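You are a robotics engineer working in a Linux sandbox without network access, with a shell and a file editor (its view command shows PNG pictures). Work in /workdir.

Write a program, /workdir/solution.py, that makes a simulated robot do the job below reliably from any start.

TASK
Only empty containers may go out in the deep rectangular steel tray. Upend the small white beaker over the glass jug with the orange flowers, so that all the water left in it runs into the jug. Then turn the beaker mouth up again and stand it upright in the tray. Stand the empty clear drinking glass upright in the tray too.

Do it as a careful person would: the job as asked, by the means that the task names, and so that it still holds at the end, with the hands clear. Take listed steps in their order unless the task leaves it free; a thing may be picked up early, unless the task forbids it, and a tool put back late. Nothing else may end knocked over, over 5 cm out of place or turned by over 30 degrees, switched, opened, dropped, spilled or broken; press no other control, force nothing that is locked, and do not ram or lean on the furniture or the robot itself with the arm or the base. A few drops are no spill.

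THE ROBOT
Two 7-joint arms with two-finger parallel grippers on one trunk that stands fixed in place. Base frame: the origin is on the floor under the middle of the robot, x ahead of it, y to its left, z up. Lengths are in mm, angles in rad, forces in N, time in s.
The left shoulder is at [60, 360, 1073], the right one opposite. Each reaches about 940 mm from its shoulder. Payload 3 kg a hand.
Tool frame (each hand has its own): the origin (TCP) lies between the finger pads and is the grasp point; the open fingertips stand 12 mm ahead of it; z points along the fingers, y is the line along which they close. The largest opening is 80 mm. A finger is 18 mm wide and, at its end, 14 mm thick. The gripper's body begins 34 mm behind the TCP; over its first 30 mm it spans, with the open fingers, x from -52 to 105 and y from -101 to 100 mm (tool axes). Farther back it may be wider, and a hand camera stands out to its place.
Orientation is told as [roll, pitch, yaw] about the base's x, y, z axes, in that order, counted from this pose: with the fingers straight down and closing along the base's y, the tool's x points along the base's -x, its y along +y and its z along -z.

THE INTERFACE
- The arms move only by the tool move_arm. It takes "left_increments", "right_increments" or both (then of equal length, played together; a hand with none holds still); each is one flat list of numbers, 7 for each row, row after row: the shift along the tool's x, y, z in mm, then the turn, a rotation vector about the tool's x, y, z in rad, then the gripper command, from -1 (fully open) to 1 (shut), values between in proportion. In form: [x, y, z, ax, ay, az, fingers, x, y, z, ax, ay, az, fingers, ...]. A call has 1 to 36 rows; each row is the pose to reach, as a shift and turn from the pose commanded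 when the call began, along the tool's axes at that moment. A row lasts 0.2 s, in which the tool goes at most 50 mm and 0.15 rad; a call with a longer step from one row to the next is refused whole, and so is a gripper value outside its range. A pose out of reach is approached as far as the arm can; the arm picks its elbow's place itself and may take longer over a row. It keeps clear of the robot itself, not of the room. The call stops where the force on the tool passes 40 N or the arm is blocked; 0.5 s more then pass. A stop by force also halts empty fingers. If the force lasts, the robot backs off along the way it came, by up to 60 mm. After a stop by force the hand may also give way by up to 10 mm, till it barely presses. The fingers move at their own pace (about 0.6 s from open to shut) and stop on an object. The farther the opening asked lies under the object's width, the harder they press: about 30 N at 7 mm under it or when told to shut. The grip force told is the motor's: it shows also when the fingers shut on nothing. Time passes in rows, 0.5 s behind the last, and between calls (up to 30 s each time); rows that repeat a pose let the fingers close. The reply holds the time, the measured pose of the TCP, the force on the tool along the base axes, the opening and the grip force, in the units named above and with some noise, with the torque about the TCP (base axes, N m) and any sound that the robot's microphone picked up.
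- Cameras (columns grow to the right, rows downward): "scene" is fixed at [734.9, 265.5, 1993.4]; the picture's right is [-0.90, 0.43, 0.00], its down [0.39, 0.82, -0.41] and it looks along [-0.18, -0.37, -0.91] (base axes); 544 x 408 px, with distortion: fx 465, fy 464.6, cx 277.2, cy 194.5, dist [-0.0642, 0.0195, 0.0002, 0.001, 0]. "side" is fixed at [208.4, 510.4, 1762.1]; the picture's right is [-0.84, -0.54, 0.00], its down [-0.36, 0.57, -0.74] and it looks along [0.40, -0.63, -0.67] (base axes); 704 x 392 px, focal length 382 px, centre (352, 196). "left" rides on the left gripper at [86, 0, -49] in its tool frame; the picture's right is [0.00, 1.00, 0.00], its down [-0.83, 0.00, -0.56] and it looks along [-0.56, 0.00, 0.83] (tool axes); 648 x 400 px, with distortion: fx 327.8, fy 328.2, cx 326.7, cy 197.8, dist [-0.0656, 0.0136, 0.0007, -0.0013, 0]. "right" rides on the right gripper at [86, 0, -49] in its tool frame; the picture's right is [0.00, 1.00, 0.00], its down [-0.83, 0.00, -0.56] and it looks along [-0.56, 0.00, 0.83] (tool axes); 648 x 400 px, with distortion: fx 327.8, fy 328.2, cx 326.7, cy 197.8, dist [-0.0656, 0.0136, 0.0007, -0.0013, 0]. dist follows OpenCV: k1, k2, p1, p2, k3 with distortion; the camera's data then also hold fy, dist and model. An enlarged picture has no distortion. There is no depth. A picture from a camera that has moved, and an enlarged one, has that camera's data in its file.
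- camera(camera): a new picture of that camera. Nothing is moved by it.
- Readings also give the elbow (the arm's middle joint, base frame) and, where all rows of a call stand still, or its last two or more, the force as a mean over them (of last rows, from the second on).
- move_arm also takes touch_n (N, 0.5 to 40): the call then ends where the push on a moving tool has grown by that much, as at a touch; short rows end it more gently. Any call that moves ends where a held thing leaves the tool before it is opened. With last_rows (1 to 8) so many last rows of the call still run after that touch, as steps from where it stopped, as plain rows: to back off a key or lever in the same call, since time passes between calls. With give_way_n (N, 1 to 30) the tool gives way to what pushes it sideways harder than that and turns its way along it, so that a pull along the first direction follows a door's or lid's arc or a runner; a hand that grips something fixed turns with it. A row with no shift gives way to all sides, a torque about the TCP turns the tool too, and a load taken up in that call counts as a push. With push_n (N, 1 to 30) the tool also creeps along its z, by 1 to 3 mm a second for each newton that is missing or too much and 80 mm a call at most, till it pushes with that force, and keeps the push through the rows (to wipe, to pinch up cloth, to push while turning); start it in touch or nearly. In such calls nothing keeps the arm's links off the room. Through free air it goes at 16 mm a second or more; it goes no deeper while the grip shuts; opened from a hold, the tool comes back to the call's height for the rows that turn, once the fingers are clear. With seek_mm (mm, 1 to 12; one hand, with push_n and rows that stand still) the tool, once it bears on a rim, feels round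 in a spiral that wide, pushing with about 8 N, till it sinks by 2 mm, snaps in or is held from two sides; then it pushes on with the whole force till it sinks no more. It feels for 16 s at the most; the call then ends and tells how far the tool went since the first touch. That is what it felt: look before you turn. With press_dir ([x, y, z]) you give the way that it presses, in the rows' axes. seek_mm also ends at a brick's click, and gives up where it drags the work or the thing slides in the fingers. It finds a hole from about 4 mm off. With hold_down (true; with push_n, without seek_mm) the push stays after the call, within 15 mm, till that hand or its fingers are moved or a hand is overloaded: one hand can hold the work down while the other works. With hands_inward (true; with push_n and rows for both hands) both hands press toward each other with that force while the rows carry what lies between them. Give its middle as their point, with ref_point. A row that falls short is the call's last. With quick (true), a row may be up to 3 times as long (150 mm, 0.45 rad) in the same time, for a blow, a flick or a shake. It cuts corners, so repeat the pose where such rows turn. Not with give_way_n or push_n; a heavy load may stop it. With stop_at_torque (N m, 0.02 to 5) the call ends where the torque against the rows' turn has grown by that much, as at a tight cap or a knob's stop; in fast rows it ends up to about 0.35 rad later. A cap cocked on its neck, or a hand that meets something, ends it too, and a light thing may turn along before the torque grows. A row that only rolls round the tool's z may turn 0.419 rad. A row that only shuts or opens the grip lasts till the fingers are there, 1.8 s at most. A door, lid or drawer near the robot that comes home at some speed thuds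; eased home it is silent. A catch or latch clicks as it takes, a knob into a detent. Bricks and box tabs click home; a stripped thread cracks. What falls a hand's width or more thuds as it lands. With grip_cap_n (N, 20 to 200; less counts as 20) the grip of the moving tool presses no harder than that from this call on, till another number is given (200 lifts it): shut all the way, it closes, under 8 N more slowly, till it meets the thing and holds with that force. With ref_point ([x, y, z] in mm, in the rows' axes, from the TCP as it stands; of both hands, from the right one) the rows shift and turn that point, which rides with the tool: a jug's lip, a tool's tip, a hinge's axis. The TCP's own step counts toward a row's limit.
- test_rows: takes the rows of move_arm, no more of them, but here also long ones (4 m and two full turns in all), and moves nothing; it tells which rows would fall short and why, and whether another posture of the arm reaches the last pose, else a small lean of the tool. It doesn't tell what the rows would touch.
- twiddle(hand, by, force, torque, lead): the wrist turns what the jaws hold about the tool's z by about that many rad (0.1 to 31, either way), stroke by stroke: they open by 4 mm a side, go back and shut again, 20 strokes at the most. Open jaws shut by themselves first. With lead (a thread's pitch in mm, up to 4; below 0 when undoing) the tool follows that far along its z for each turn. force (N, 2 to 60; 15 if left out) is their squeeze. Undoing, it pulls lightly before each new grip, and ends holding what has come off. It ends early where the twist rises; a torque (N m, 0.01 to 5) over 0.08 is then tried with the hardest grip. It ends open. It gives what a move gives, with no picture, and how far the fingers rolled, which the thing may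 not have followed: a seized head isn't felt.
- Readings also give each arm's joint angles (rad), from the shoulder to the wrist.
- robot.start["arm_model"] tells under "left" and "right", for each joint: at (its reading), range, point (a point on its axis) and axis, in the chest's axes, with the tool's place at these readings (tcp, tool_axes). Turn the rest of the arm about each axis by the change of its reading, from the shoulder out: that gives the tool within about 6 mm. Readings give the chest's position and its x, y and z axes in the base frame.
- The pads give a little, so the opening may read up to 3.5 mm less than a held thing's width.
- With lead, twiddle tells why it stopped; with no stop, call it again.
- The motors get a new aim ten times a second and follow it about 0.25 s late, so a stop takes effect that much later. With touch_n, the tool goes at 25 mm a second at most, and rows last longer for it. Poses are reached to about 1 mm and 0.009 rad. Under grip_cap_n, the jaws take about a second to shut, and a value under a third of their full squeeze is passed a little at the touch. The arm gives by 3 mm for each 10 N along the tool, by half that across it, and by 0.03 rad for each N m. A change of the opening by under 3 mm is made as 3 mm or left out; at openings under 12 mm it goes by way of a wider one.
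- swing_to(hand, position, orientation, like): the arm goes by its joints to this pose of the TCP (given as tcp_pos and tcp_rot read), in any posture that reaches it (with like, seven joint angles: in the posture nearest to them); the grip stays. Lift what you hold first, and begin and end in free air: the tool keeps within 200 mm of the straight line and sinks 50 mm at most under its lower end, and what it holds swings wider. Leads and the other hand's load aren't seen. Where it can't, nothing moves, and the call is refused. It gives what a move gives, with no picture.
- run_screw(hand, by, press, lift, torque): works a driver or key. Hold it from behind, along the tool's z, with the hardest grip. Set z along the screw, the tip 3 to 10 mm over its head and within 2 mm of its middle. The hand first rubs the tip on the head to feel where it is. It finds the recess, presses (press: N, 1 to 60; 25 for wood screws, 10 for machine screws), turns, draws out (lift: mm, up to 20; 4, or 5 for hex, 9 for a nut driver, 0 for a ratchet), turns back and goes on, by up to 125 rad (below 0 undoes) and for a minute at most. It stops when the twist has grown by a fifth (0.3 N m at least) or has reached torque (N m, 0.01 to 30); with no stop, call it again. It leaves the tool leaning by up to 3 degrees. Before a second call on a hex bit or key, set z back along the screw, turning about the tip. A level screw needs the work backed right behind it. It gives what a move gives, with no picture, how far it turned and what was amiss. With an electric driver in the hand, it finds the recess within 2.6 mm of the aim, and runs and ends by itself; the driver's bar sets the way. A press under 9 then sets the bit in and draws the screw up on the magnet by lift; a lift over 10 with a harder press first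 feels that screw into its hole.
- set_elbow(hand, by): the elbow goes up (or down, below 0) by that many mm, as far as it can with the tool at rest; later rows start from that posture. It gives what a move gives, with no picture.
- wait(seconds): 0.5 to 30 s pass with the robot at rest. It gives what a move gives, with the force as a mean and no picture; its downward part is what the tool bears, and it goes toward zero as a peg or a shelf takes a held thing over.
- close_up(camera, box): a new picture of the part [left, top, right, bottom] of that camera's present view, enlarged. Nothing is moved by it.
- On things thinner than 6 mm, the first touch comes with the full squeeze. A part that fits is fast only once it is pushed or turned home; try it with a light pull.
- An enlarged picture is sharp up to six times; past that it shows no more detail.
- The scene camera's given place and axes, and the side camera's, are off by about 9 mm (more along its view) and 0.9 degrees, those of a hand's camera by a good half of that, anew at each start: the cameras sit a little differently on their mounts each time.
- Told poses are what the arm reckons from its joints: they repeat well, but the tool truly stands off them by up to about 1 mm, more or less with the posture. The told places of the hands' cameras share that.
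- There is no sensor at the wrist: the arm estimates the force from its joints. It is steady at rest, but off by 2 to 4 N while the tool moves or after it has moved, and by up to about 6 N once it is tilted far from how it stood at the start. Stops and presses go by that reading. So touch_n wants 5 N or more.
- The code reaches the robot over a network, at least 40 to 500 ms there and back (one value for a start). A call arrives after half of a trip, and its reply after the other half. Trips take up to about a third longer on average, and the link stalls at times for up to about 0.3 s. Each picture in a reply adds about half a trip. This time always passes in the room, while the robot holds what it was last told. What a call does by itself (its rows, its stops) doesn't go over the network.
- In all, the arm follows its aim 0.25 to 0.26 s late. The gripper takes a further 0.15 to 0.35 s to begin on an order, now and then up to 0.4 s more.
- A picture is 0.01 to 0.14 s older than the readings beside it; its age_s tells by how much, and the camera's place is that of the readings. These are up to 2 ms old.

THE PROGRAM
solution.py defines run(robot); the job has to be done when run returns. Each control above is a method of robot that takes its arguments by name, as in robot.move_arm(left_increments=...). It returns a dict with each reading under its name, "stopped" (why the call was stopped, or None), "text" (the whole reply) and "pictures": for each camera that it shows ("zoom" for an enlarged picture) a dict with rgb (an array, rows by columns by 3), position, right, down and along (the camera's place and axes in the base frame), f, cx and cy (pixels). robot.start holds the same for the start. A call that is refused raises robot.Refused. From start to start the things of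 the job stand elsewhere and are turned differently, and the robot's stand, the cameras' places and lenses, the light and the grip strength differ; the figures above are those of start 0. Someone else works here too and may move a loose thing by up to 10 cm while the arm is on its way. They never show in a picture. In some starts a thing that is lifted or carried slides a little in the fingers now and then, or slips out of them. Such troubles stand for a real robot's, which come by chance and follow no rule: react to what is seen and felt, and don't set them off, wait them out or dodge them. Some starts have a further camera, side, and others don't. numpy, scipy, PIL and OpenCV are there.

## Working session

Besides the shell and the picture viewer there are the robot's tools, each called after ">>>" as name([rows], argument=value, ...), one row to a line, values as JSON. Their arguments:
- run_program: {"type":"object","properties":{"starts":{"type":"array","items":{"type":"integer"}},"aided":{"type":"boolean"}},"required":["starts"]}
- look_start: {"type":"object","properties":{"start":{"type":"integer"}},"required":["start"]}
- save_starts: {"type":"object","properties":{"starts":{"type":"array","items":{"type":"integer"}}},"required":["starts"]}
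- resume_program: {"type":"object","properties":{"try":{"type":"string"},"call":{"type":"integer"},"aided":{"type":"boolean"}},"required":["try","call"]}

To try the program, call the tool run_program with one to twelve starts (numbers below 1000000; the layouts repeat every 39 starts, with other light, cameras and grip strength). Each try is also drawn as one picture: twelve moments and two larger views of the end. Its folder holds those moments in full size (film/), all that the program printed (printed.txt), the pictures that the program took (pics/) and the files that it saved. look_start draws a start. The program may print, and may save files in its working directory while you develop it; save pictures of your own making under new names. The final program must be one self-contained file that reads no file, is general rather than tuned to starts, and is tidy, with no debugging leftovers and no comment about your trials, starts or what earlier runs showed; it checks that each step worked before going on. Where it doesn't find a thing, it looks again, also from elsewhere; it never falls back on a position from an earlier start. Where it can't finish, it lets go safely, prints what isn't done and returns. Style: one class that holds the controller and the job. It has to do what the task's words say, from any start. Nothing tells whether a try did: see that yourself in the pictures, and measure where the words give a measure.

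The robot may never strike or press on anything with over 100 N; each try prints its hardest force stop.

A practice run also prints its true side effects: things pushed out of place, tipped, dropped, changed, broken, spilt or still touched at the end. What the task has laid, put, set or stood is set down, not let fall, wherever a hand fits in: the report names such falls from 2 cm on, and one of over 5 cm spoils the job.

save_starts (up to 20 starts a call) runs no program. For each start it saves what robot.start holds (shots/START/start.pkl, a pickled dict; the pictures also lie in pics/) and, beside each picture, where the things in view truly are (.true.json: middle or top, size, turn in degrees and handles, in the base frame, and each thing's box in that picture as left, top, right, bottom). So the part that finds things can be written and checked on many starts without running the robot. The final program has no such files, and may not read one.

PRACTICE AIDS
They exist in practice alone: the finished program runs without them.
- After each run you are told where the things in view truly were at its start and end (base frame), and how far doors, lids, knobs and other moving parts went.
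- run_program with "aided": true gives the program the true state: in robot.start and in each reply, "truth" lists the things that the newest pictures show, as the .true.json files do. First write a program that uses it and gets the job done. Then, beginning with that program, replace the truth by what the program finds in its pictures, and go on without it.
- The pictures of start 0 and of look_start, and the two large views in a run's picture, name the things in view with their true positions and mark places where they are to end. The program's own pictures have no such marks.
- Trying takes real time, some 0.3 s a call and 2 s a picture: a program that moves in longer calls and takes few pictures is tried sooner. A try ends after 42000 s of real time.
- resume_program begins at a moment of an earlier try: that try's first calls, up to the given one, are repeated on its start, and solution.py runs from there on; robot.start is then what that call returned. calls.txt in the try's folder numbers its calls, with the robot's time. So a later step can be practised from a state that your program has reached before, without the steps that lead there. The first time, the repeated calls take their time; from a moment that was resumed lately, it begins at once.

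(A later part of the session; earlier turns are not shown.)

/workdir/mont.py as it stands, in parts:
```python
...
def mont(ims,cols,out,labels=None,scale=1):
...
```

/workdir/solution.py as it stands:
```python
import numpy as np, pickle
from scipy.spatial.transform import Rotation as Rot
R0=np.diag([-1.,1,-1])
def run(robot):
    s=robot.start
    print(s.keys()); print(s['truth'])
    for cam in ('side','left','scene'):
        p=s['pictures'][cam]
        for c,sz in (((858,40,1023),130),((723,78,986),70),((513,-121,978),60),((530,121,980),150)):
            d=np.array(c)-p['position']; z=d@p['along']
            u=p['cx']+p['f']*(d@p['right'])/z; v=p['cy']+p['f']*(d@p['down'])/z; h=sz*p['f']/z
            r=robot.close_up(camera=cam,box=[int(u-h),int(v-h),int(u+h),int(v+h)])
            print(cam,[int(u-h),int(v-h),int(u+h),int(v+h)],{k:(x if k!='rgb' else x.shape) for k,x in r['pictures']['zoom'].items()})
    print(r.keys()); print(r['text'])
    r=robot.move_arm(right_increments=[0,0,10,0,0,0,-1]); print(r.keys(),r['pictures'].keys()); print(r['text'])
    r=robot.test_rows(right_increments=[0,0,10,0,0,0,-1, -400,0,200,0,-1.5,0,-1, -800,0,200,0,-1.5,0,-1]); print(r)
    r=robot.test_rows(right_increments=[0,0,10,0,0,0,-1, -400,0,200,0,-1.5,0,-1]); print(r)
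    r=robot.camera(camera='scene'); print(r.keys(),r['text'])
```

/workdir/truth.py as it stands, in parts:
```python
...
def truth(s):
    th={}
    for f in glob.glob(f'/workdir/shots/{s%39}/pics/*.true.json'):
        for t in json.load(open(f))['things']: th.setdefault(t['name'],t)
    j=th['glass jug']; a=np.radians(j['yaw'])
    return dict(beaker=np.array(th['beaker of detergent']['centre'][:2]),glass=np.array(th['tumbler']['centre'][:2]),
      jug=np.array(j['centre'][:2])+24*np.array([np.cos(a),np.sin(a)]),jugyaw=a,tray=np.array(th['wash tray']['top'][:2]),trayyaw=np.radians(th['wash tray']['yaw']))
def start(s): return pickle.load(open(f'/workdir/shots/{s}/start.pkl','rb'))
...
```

View /workdir/v/a.png

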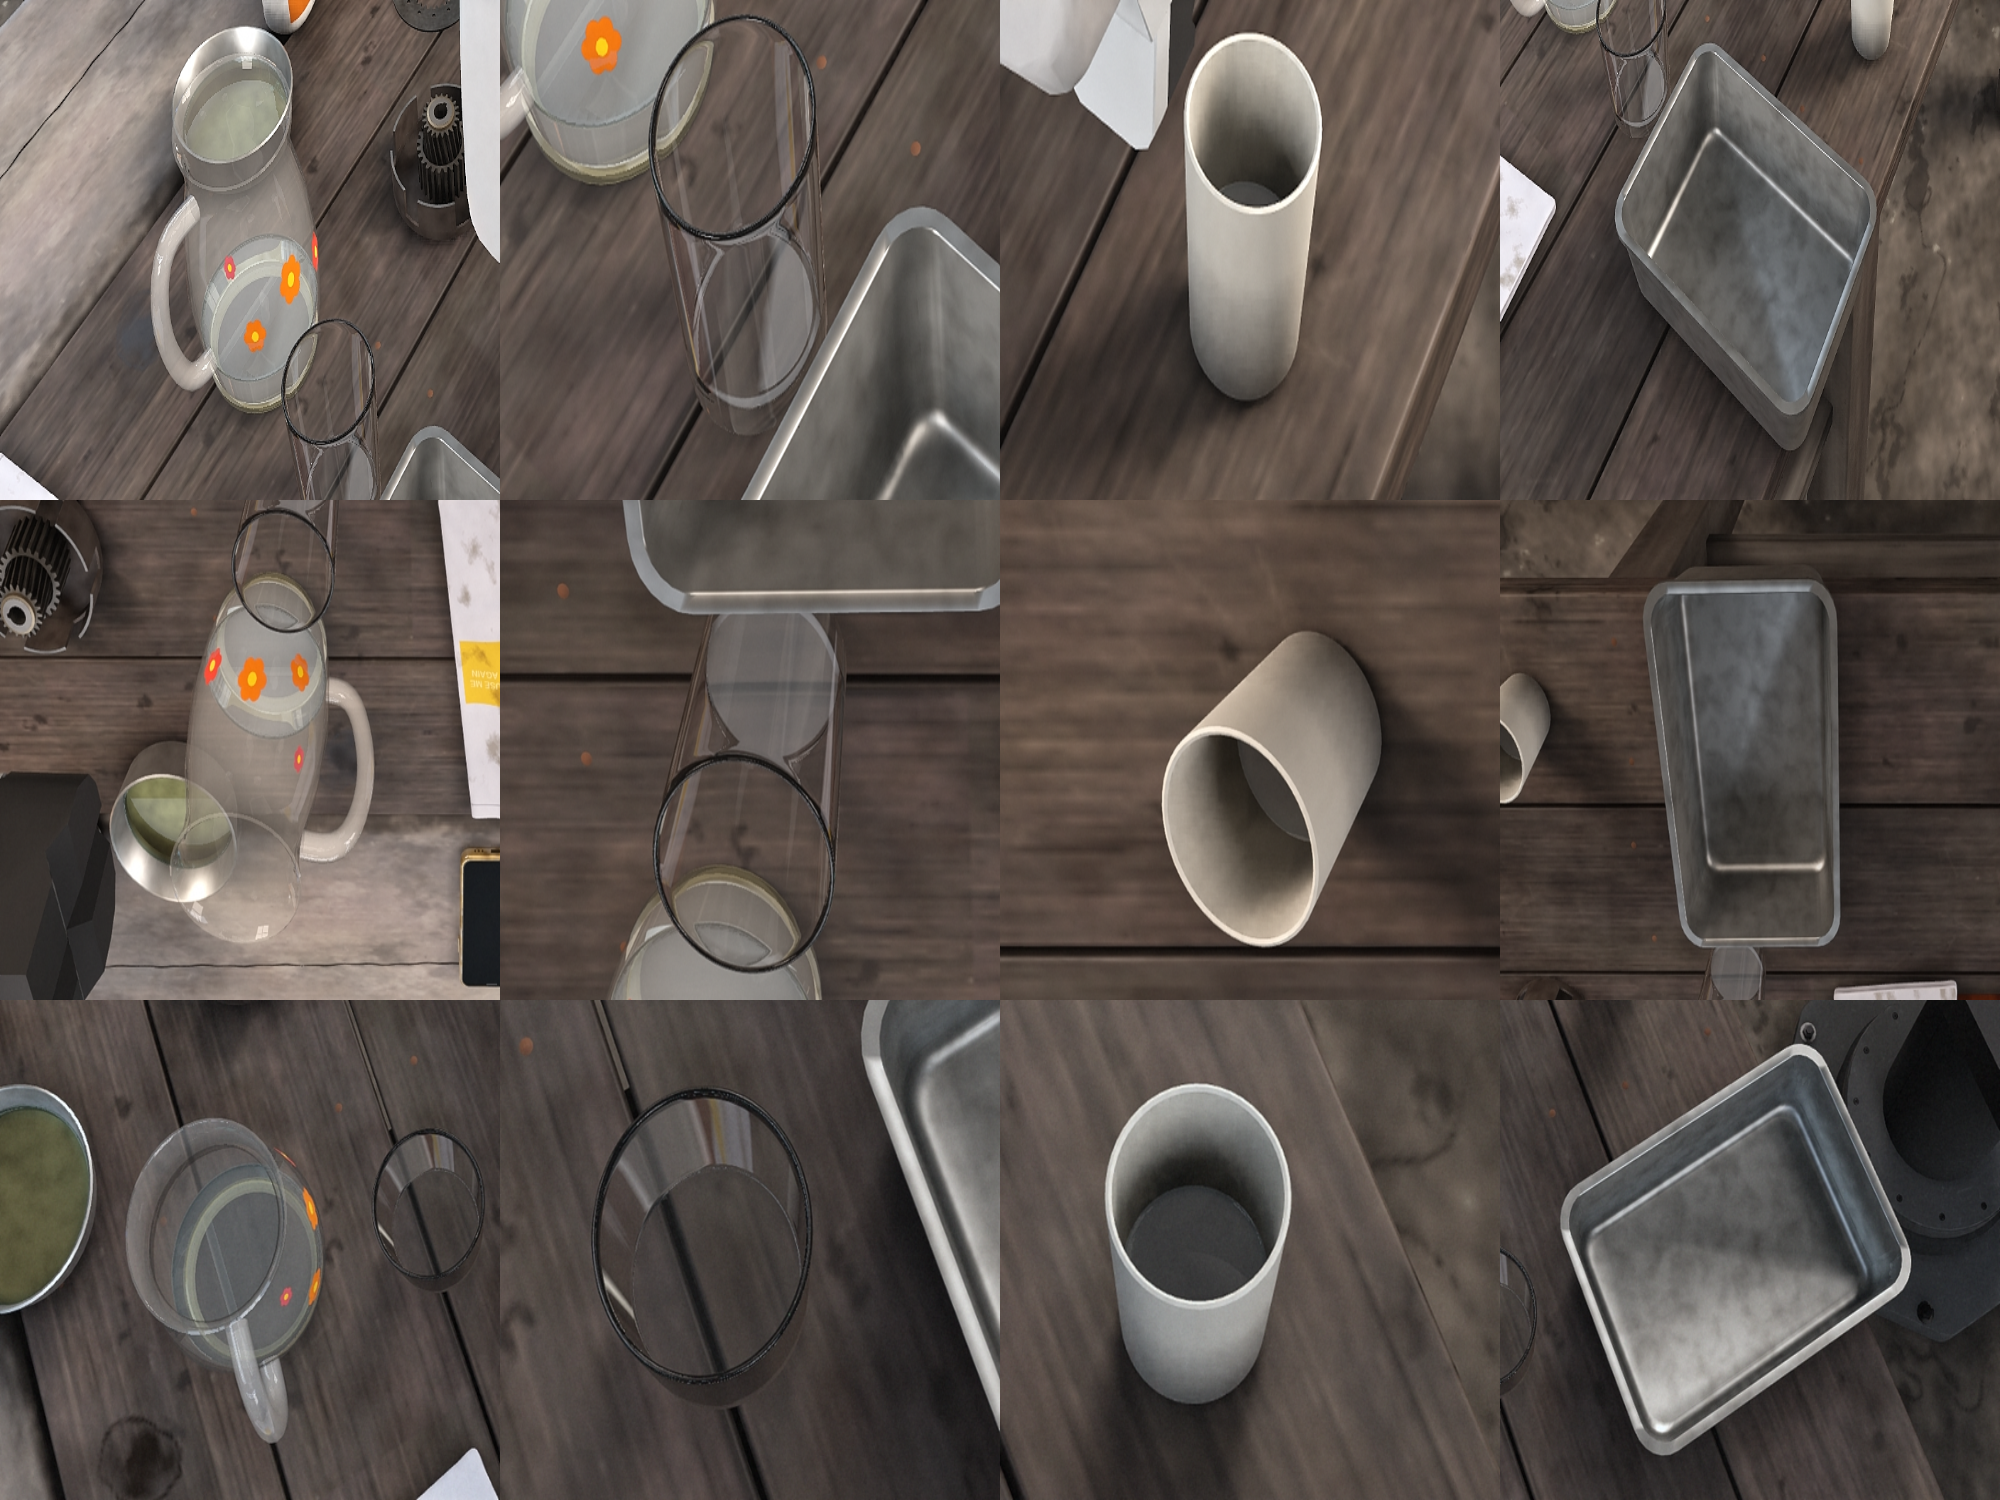

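```bash
cd /workdir && cat > cv.py <<'E'
import json,cv2,numpy as np
def load(f):
    p=json.load(open(f[:-4]+'.json')); p={k:(np.array(v) if isinstance(v,list) else v) for k,v in p.items()}
    p['rgb']=cv2.imread(f)[:,:,::-1].copy(); return p
def proj(p,P):
    d=np.asarray(P,float)-p['position']; z=d@p['along']; x=d@p['right']/z; y=d@p['down']/z
    if 'dist' in p:
        k1,k2,p1,p2,k3=p['dist']; r=x*x+y*y; k=1+r*(k1+r*(k2+r*k3))
        x,y=x*k+2*p1*x*y+p2*(r+2*x*x),y*k+p1*(r+2*y*y)+2*p2*x*y
    return p['cx']+p['f']*x,p['cy']+p.get('fy',p['f'])*y
def ortho(p,c,z,half,res):
    a=np.arange(-half,half+1e-6,res); X,Y=np.meshgrid(c[0]-a,c[1]-a,indexing='ij')
    u,v=proj(p,np.stack([X,Y,np.full_like(X,z)],-1))
    return cv2.remap(p['rgb'],(u-.5).astype('f4'),(v-.5).astype('f4'),cv2.INTER_LINEAR)
E
python3 -c "
from cv import *; from truth import *; from mont import mont
t=truth(0); ims=[]
for i in range(12):
    p=load(f'runs/003_start0/pics/{i+1:03d}_zoom.png')
    k,z,h=[('jug',1106,100),('glass',1032,62.5),('beaker',1015,50),('tray',1015,150)][i%4]
    im=ortho(p,t[k],z,h,h/250)
    im=(255*(im/255.)**0.7).astype('u1')
    for m in range(-15,16): 
        q=int(250+m*10*250/h); cv2.line(im,(q,247),(q,253),(255,0,0)); cv2.line(im,(247,q),(253,q),(255,0,0))
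    ims.append(im)
mont(ims,4,'v/a.png')"
```

```text
(no output)
```

View /workdir/v/a.png

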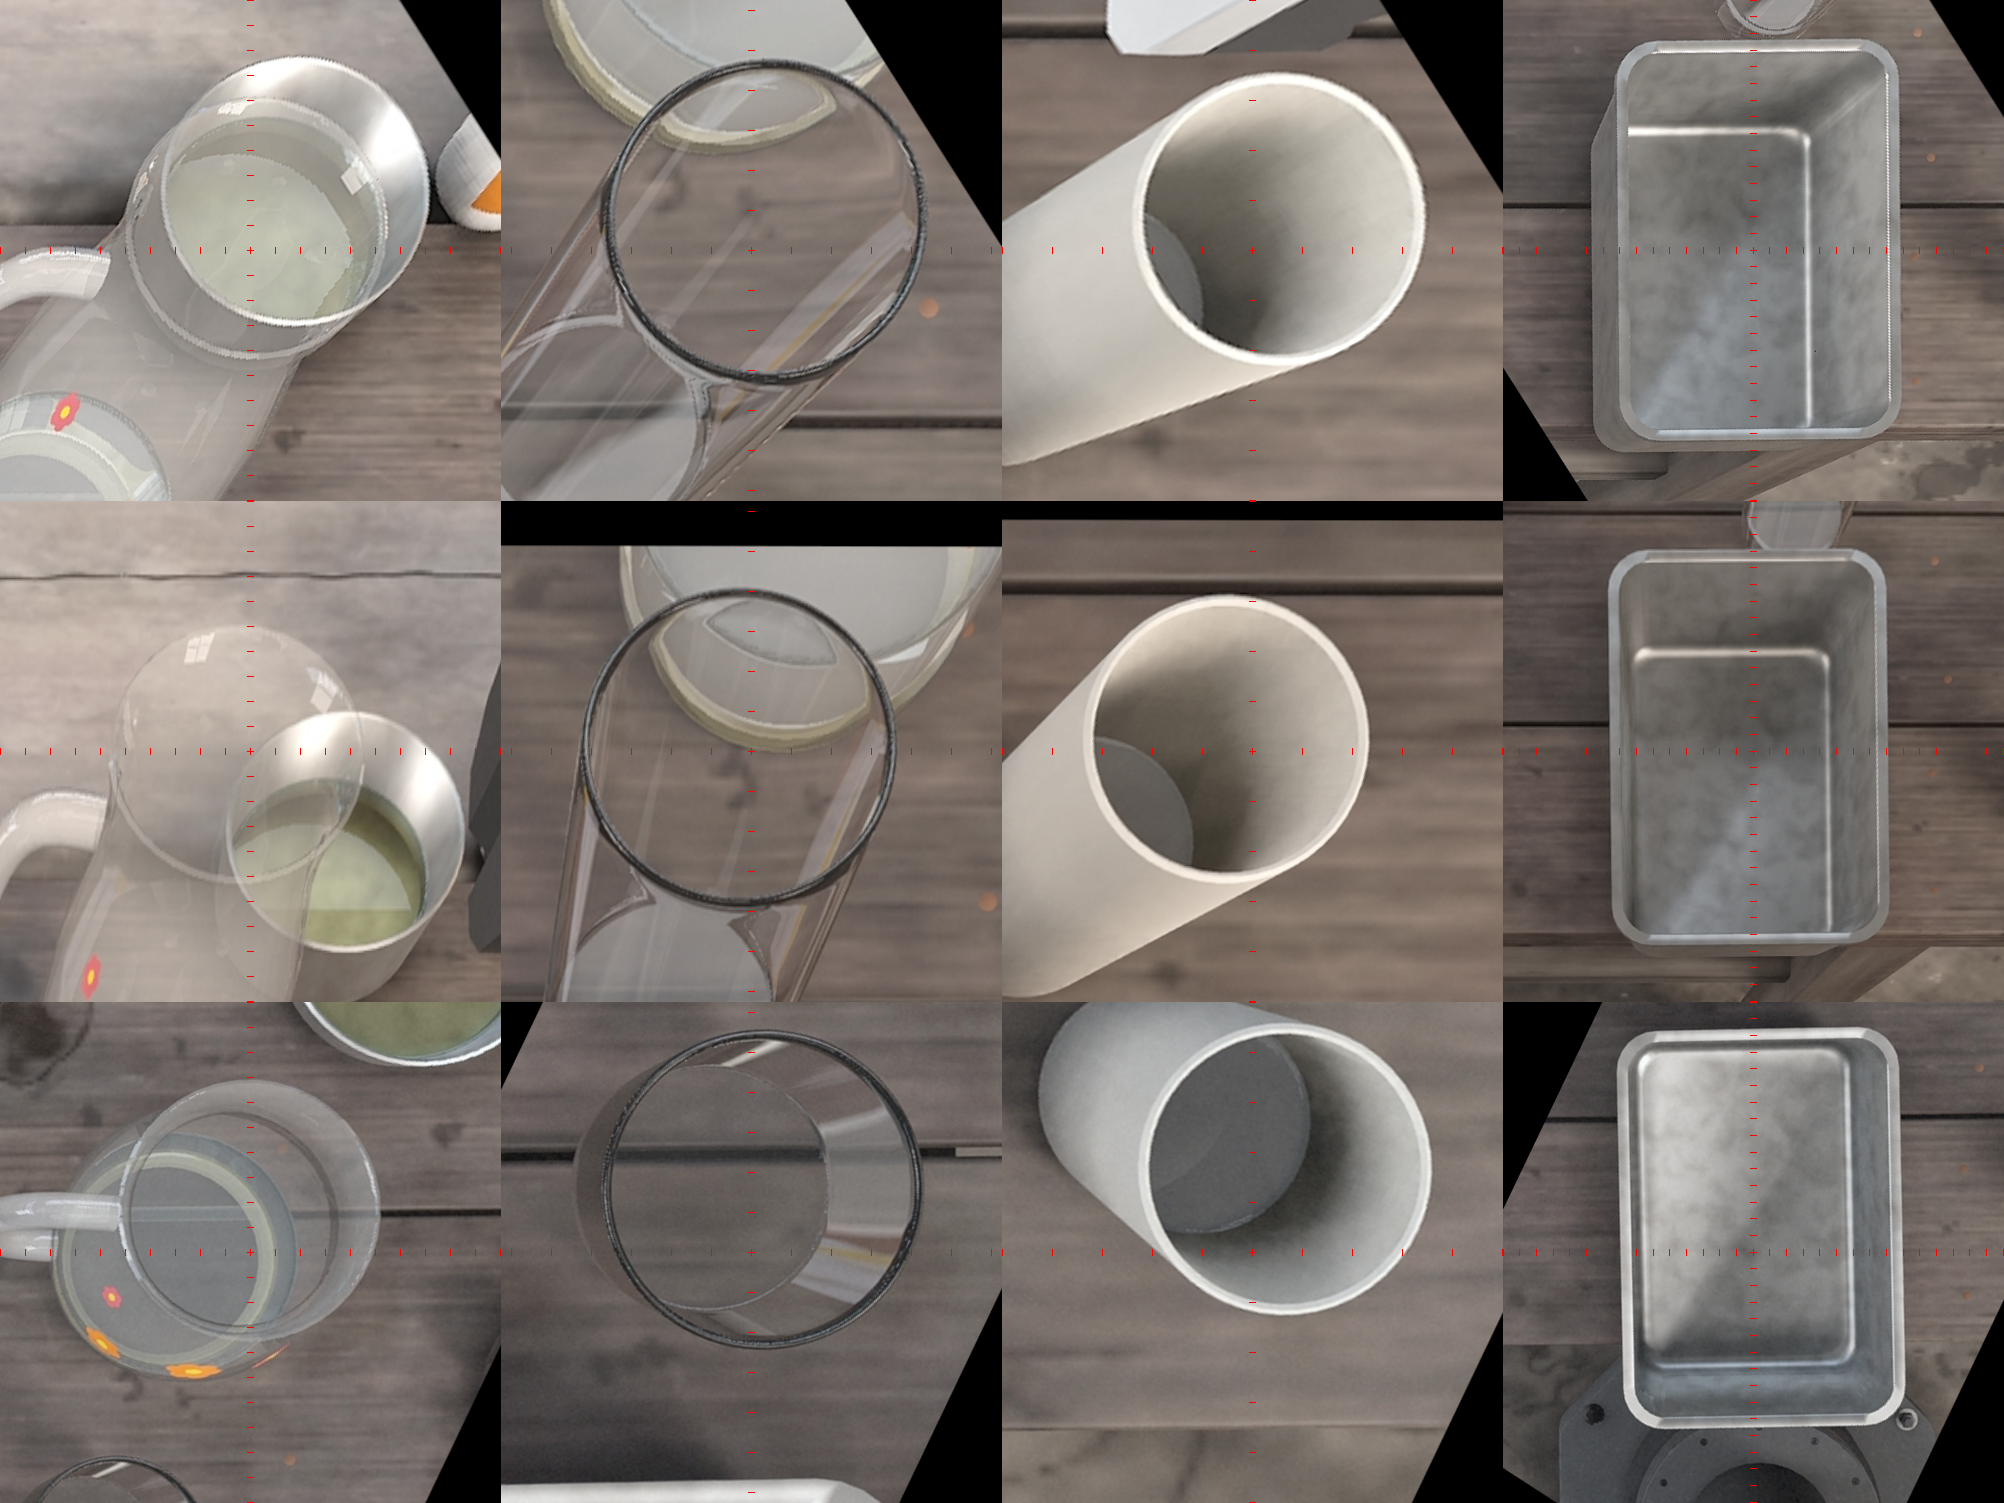

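```bash
cd /workdir && python3 -c "
from cv import *; from truth import *; from mont import mont
ims=[]
for s in range(39):
    p=start(s)['pictures']['scene']
    im=ortho(p,(600,-100),940,900,3.5)[80:400]
    im=(255*(im/255.)**0.8).astype('u1')
    ims.append(im)
mont(ims[:20],4,'v/a.png',list(range(20)));mont(ims[20:],4,'v/b.png',list(range(20,39)))"
```

```text
(no output)
```

View /workdir/v/a.png

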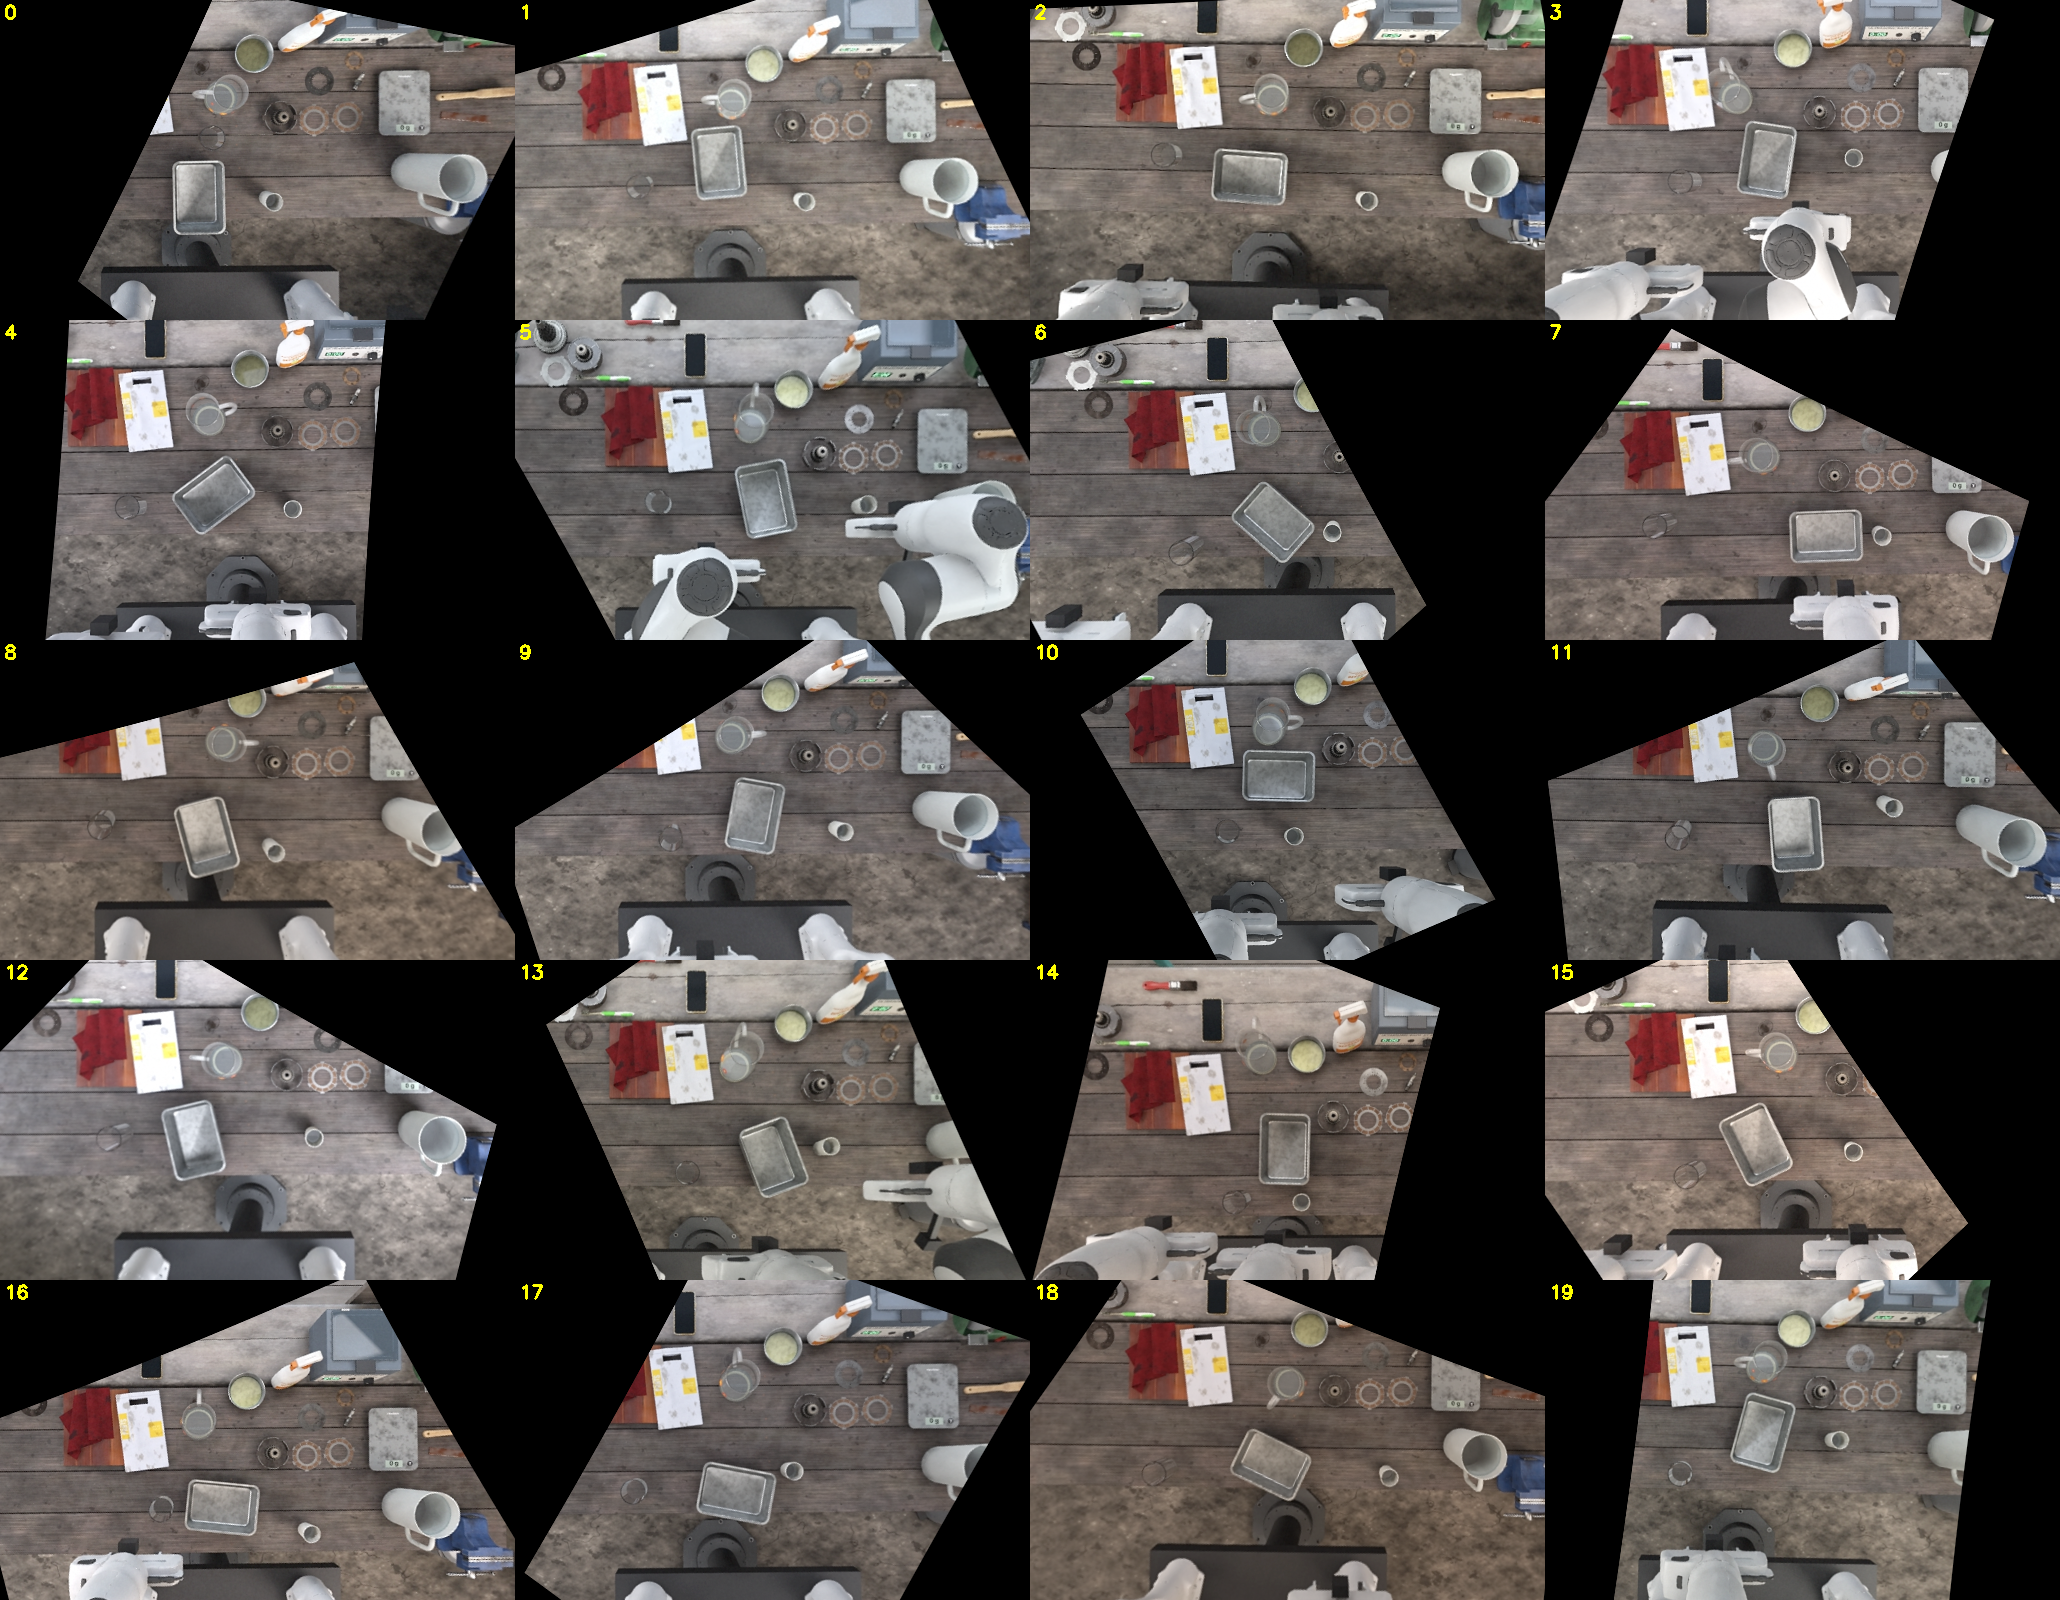

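View /workdir/v/b.png

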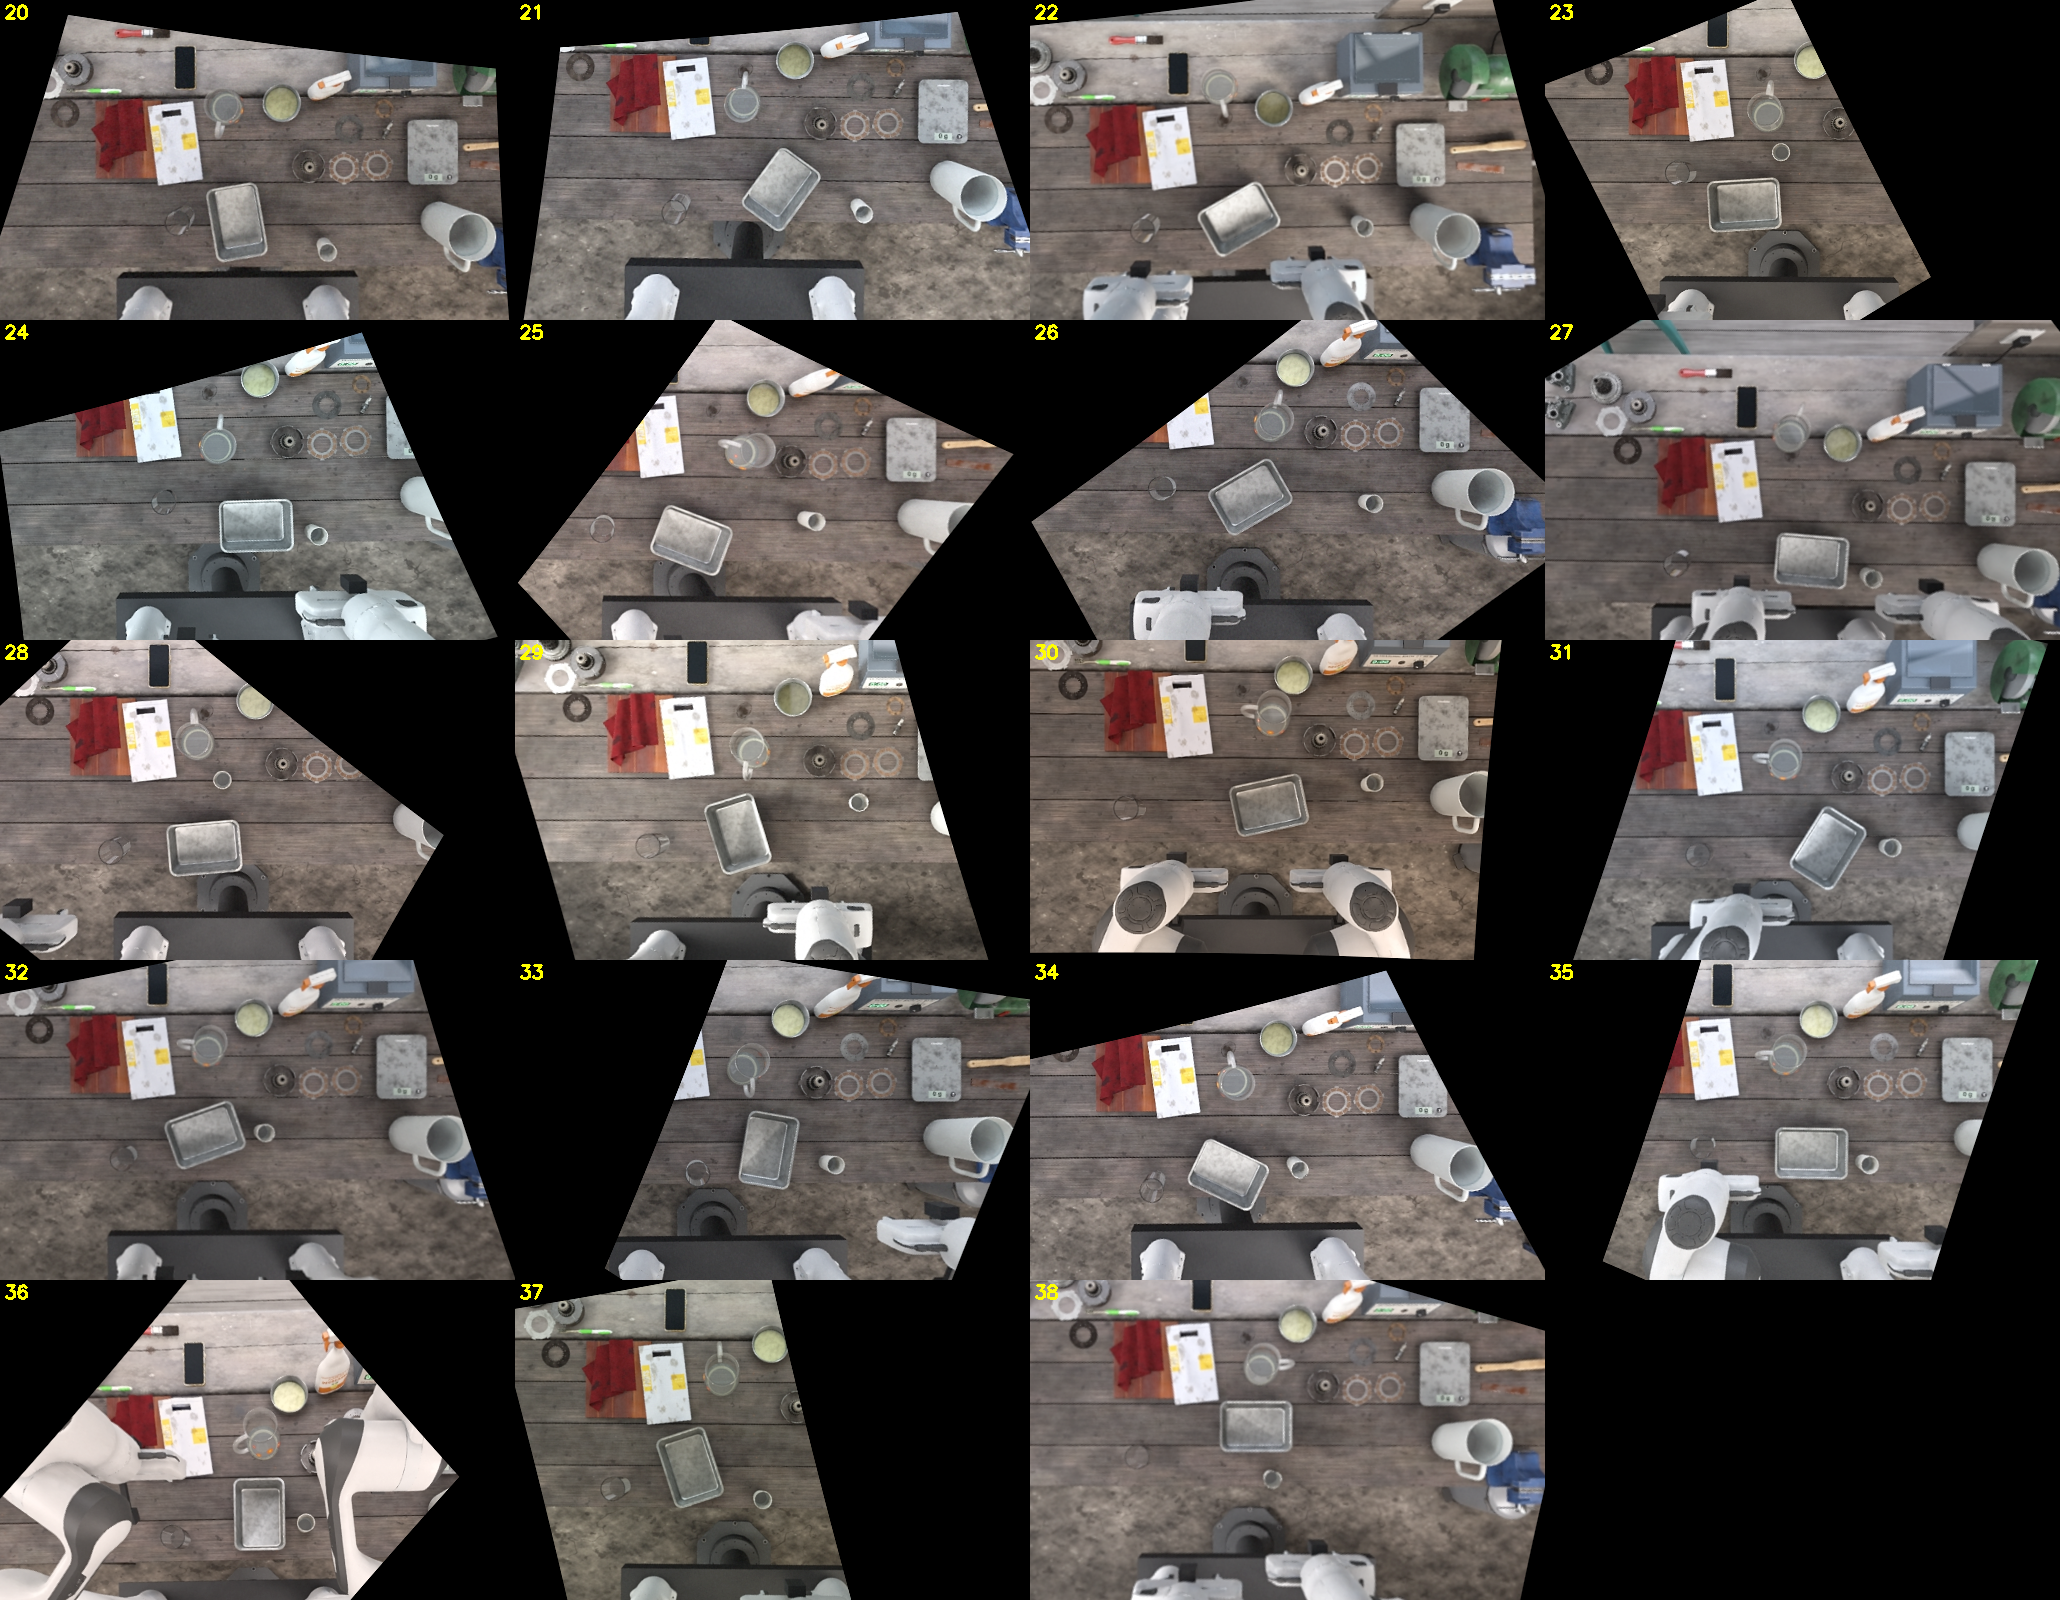

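```bash
cd /workdir && cat > kin.py <<'E'
import numpy as np
from scipy.spatial.transform import Rotation as Rot
R0=np.diag([-1.,1,-1])
def rv(v): return Rot.from_rotvec(v).as_matrix()
def side(az,dip,roll=0):
    z=np.array([np.cos(az)*np.cos(dip),np.sin(az)*np.cos(dip),-np.sin(dip)]); y=np.array([np.sin(az),-np.cos(az),0])
    return np.stack([np.cross(y,z),y,z],1)@rv([0,0,roll])
class Arm:
    def __init__(s,st,h):
        m=st['arm_model'][h]; c=np.array(st['chest position'])
        s.at=np.array(m['at']); s.lo,s.hi=np.array(m['range']).T; s.pt=np.array(m['point'])+c; s.ax=np.array(m['axis']); s.ax/=np.linalg.norm(s.ax,axis=1)[:,None]
        s.tcp=np.array(m['tcp'])+c; s.R=np.array(m['tool_axes']).T
    def fk(s,q):
        Rs=rv(s.ax*(q-s.at)[:,None]); R=np.eye(3); t=np.zeros(3); P=[];A=[]
        for i in range(7):
            P.append(R@s.pt[i]+t); A.append(R@s.ax[i])
            t=t+R@(s.pt[i]-Rs[i]@s.pt[i]); R=R@Rs[i]
        return R@s.tcp+t,R@s.R,np.array(P),np.array(A)
    def ik(s,p,R,q,n=60):
        q=np.array(q,float)
        for _ in range(n):
            p0,Rq,P,A=s.fk(q); e=np.r_[(p-p0)/300,Rot.from_matrix(R@Rq.T).as_rotvec()]
            if np.linalg.norm(e)<1e-3: return q,True
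            J=np.vstack([np.cross(A,p0-P).T/300,A.T]); d=J.T@np.linalg.solve(J@J.T+1e-3*np.eye(6),e)
            q=np.clip(q+d*min(1,.4/abs(d).max()),s.lo,s.hi)
        return q,False
E
cat > k1.py <<'E'
from kin import *; from truth import *
np.set_printoptions(precision=2,suppress=True,linewidth=200)
a=Arm(start(0),'right'); rng=np.random.default_rng(0)
def sols(p,R):
    out=[]
    for i in range(300):
        q,ok=a.ik(p,R,rng.uniform(a.lo,a.hi))
        if ok and abs(q[0])<1.7 and all(abs(q-o).max()>.35 for o in out): out.append(q)
    for q in sorted(out,key=lambda q:(q[5]>0.4,q[4])):
        P=a.fk(q)[2]; print(q,P[3].round(),P[4].round())
print('grasp'); sols(np.array([513,-121,995]),side(.7,.17))
print('pour'); sols(np.array([857,36,1225]),side(.6,0))
E
python3 k1.py
```

```text
grasp
[ 0.98 -0.12 -0.57  2.68  2.77  0.84  0.14] [ 114. -359. 1395.] [ 360. -234. 1116.]
[ 0.45 -0.1  -0.04  2.68  2.77  0.87  0.2 ] [ 106. -341. 1396.] [ 357. -230. 1115.]
[-0.04 -0.12  0.47  2.69  2.77  0.88  0.25] [  98. -325. 1396.] [ 354. -227. 1114.]
[-0.46 -0.17  0.89  2.69  2.77  0.91  0.32] [  87. -302. 1393.] [ 350. -222. 1112.]
[ 1.57 -0.25 -1.19  2.66  2.77  0.79 -0.02] [ 137. -409. 1387.] [ 370. -244. 1117.]
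[-0.85 -0.41  1.33  2.71  2.8   1.    0.56] [  49. -226. 1371.] [ 337. -209. 1104.]
[-1.38  0.5   1.71  2.64  2.8   0.7  -0.29] [ 167. -482. 1356.] [ 384. -263. 1113.]
pour
[-0.11  1.7   2.03  0.95 -2.47  0.33 -2.64] [ 384. -320. 1069.] [ 710. -116. 1148.]
[-0.11  1.32  1.36  0.79 -2.24  0.07 -2.15] [ 377. -314. 1136.] [ 728. -142. 1177.]
[ 0.08  1.13  0.72  0.6  -1.97 -0.14 -1.81] [ 367. -280. 1151.] [ 734. -151. 1204.]
[ 0.23  1.1   0.23  0.53 -1.59 -0.26 -1.76] [ 365. -269. 1146.] [ 735. -152. 1208.]
[ 0.39  1.05 -0.25  0.64 -1.08 -0.38 -1.86] [ 358. -260. 1160.] [ 733. -150. 1200.]
[ 0.25  0.94  0.23  0.98 -0.61 -0.36 -2.76] [ 348. -266. 1193.] [ 705. -108. 1144.]
[ 0.17  0.95  0.47  1.06 -0.39 -0.35 -3.15] [ 349. -273. 1198.] [ 686.  -80. 1137.]
[ 0.08  0.98  0.75  1.11 -0.1  -0.34 -3.65] [ 351. -280. 1198.] [ 662.  -46. 1148.]
[ 0.    1.1   1.18  1.06  0.39 -0.35  1.79] [ 356. -283. 1188.] [ 638.  -10. 1206.]
[ 0.02  1.22  1.5   0.91  0.74 -0.37  1.13] [ 357. -272. 1176.] [ 641.  -15. 1263.]
[ 0.12  1.29  1.74  0.64  1.09 -0.37  0.49] [ 348. -244. 1175.] [ 662.  -47. 1302.]
[ 0.23  0.99  0.79  0.62  2.03 -0.12  0.47] [ 336. -237. 1197.] [ 663.  -48. 1303.]
[0.48 0.83 0.07 0.8  2.26 0.09 0.82] [ 313. -221. 1226.] [ 650.  -28. 1285.]
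[ 0.78  0.85 -0.52  0.91  2.4   0.25  1.12] [ 290. -188. 1228.] [ 641.  -16. 1263.]
[ 1.05  1.06 -1.14  1.    2.57  0.42  1.47] [ 269. -143. 1199.] [ 637.   -9. 1234.]
[ 1.12  1.53 -1.81  1.08  2.86  0.6   1.99] [ 269. -112. 1107.] [ 641.  -15. 1189.]
```

```bash
cd /workdir && cat > exp_base.py <<'E'
import numpy as np
from scipy.spatial.transform import Rotation as Rot
np.set_printoptions(precision=2,suppress=True,linewidth=200)
R0=np.diag([-1.,1,-1])
def rv(v): return Rot.from_rotvec(v).as_matrix()
def side(az,dip,roll=0):
    z=np.array([np.cos(az)*np.cos(dip),np.sin(az)*np.cos(dip),-np.sin(dip)]); y=np.array([np.sin(az),-np.cos(az),0])
    return np.stack([np.cross(y,z),y,z],1)@rv([0,0,roll])
def top(yaw): return rv([0,0,yaw])@R0
class B:
    def __init__(s,robot):
        s.r=robot; s.s=robot.start; s.g={'left':-1,'right':-1}
    def pose(s,h): return np.array(s.s[h+'_tcp_pos']),Rot.from_euler('xyz',s.s[h+'_tcp_rot']).as_matrix()@R0
    def log(s,h,t=''):
        print(t,s.s['time_s'],s.s[h+'_tcp_pos'],'q',s.s[h+'_joint angles'],'F',s.s[h+'_wrist_force'],'w',s.s[h+'_gripper_width'],s.s[h+'_gripper_force'],s.s['stopped'],[(k,v) for k,v in s.s.items() if k not in s.r.start and 'joints allow' not in k])
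    def go(s,h,way,g=None,mm=40,rad=.12,t='',**kw):
        if g is not None: s.g[h]=g
        p,R=s.pose(h); pts=[]
        for p1,R1 in way:
            p1=np.array(p1,float); w=Rot.from_matrix(R.T@R1).as_rotvec(); n=max(1,int(np.ceil(max(np.linalg.norm(p1-p)/mm,np.linalg.norm(w)/rad))))
            pts+=[(p+(p1-p)*k/n,R@rv(w*k/n)) for k in range(1,n+1)]; p,R=p1,R1
        for i in range(0,len(pts),36):
            p,R=s.pose(h); rows=[]
            for p1,R1 in pts[i:i+36]: rows+=[*(R.T@(p1-p)),*Rot.from_matrix(R.T@R1).as_rotvec(),s.g[h]]
            s.s=s.r.move_arm(**{h+'_increments':[float(x) for x in rows]},**kw)
            if s.s['stopped']: break
        s.log(h,t)
    def grip(s,h,g):
        s.g[h]=g; s.s=s.r.move_arm(**{h+'_increments':[0,0,0,0,0,0,g]*2}); s.log(h,'grip')
    def swing(s,h,p,R,like):
        s.s=s.r.swing_to(hand=h,position=[float(x) for x in p],orientation=Rot.from_matrix(R@R0.T).as_euler('xyz').tolist(),like=like); s.log(h,'swing')
    def zoom(s,cam,c,sz,p=None):
        p=p or s.r.start['pictures'][cam]
        d=np.array(c)-p['position']; z=d@p['along']
        u=p['cx']+p['f']*(d@p['right'])/z; v=p['cy']+p['f']*(d@p['down'])/z; h=sz*p['f']/z
        H,W=p['rgb'].shape[:2]
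        r=s.r.close_up(camera=cam,box=[max(0,int(u-h)),max(0,int(v-h)),min(W,int(u+h)),min(H,int(v+h))]); return r
    def th(s,n,r=None): return next((t for t in (r or s.r.start)['truth'] if t['name'].startswith(n)),None)
E
cat exp_base.py > solution.py; cat >> solution.py <<'E'
def run(robot):
    b=B(robot); h='right'
    B0=np.array(b.th('beaker')['centre']); B0[2]=940+52
    j=b.th('glass jug'); a=np.radians(j['yaw']); J=np.array(j['centre'])+24*np.array([np.cos(a),np.sin(a),0]); J[2]=1230
    az=.75; R=side(az,.2); up=np.array([0,0,1.]); f=np.array([np.cos(az),np.sin(az),0])
    b.swing(h,B0-60*f+200*up,R,[0.45,-0.1,0,2.5,2.6,.9,.2])
    robot.camera(camera='side'); robot.camera(camera='left'); robot.camera(camera='right')
    b.go(h,[(B0-60*f+20*up,R)])
    robot.camera(camera='right')
    b.go(h,[(B0,R)],mm=10)
    b.grip(h,1)
    robot.camera(camera='side'); robot.camera(camera='left'); print(b.th('beaker',robot.camera(camera='right')))
    b.go(h,[(B0+100*up,R)],mm=25)
    b.go(h,[(B0+240*up,R)],mm=25)
    l=np.cross(up,f); d=23
    P0=B0+240*up
    for k in range(1,7): b.go(h,[(P0+(J-28*l-P0)*k/6,R)],mm=25)
    robot.camera(camera='right')
    for th in range(20,181,20):
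        way=[]
        for t in np.radians(np.arange(th-15,th+1,5)):
            way.append((J-l*(d*np.sin(t)+28*max(0,np.cos(t))),side(az,.2*max(0,np.cos(t/2))**2,-t)))
        b.go(h,way,t=str(th))
        print(b.th('beaker',b.zoom('side',J-60*up,200)))
    robot.camera(camera='right'); robot.camera(camera='left')
    b.go(h,[(J,side(az,0,-1.5)),(J,R)])
    b.go(h,[(P0,R),(B0+10*up,R)])
    b.go(h,[(B0-5*up,R)],mm=4,touch_n=6)
    b.grip(h,-1)
    b.go(h,[(B0-60*f+20*up,R),(B0-60*f+200*up,R)])
    robot.camera(camera='right')
E
```

```text
(no output)
```

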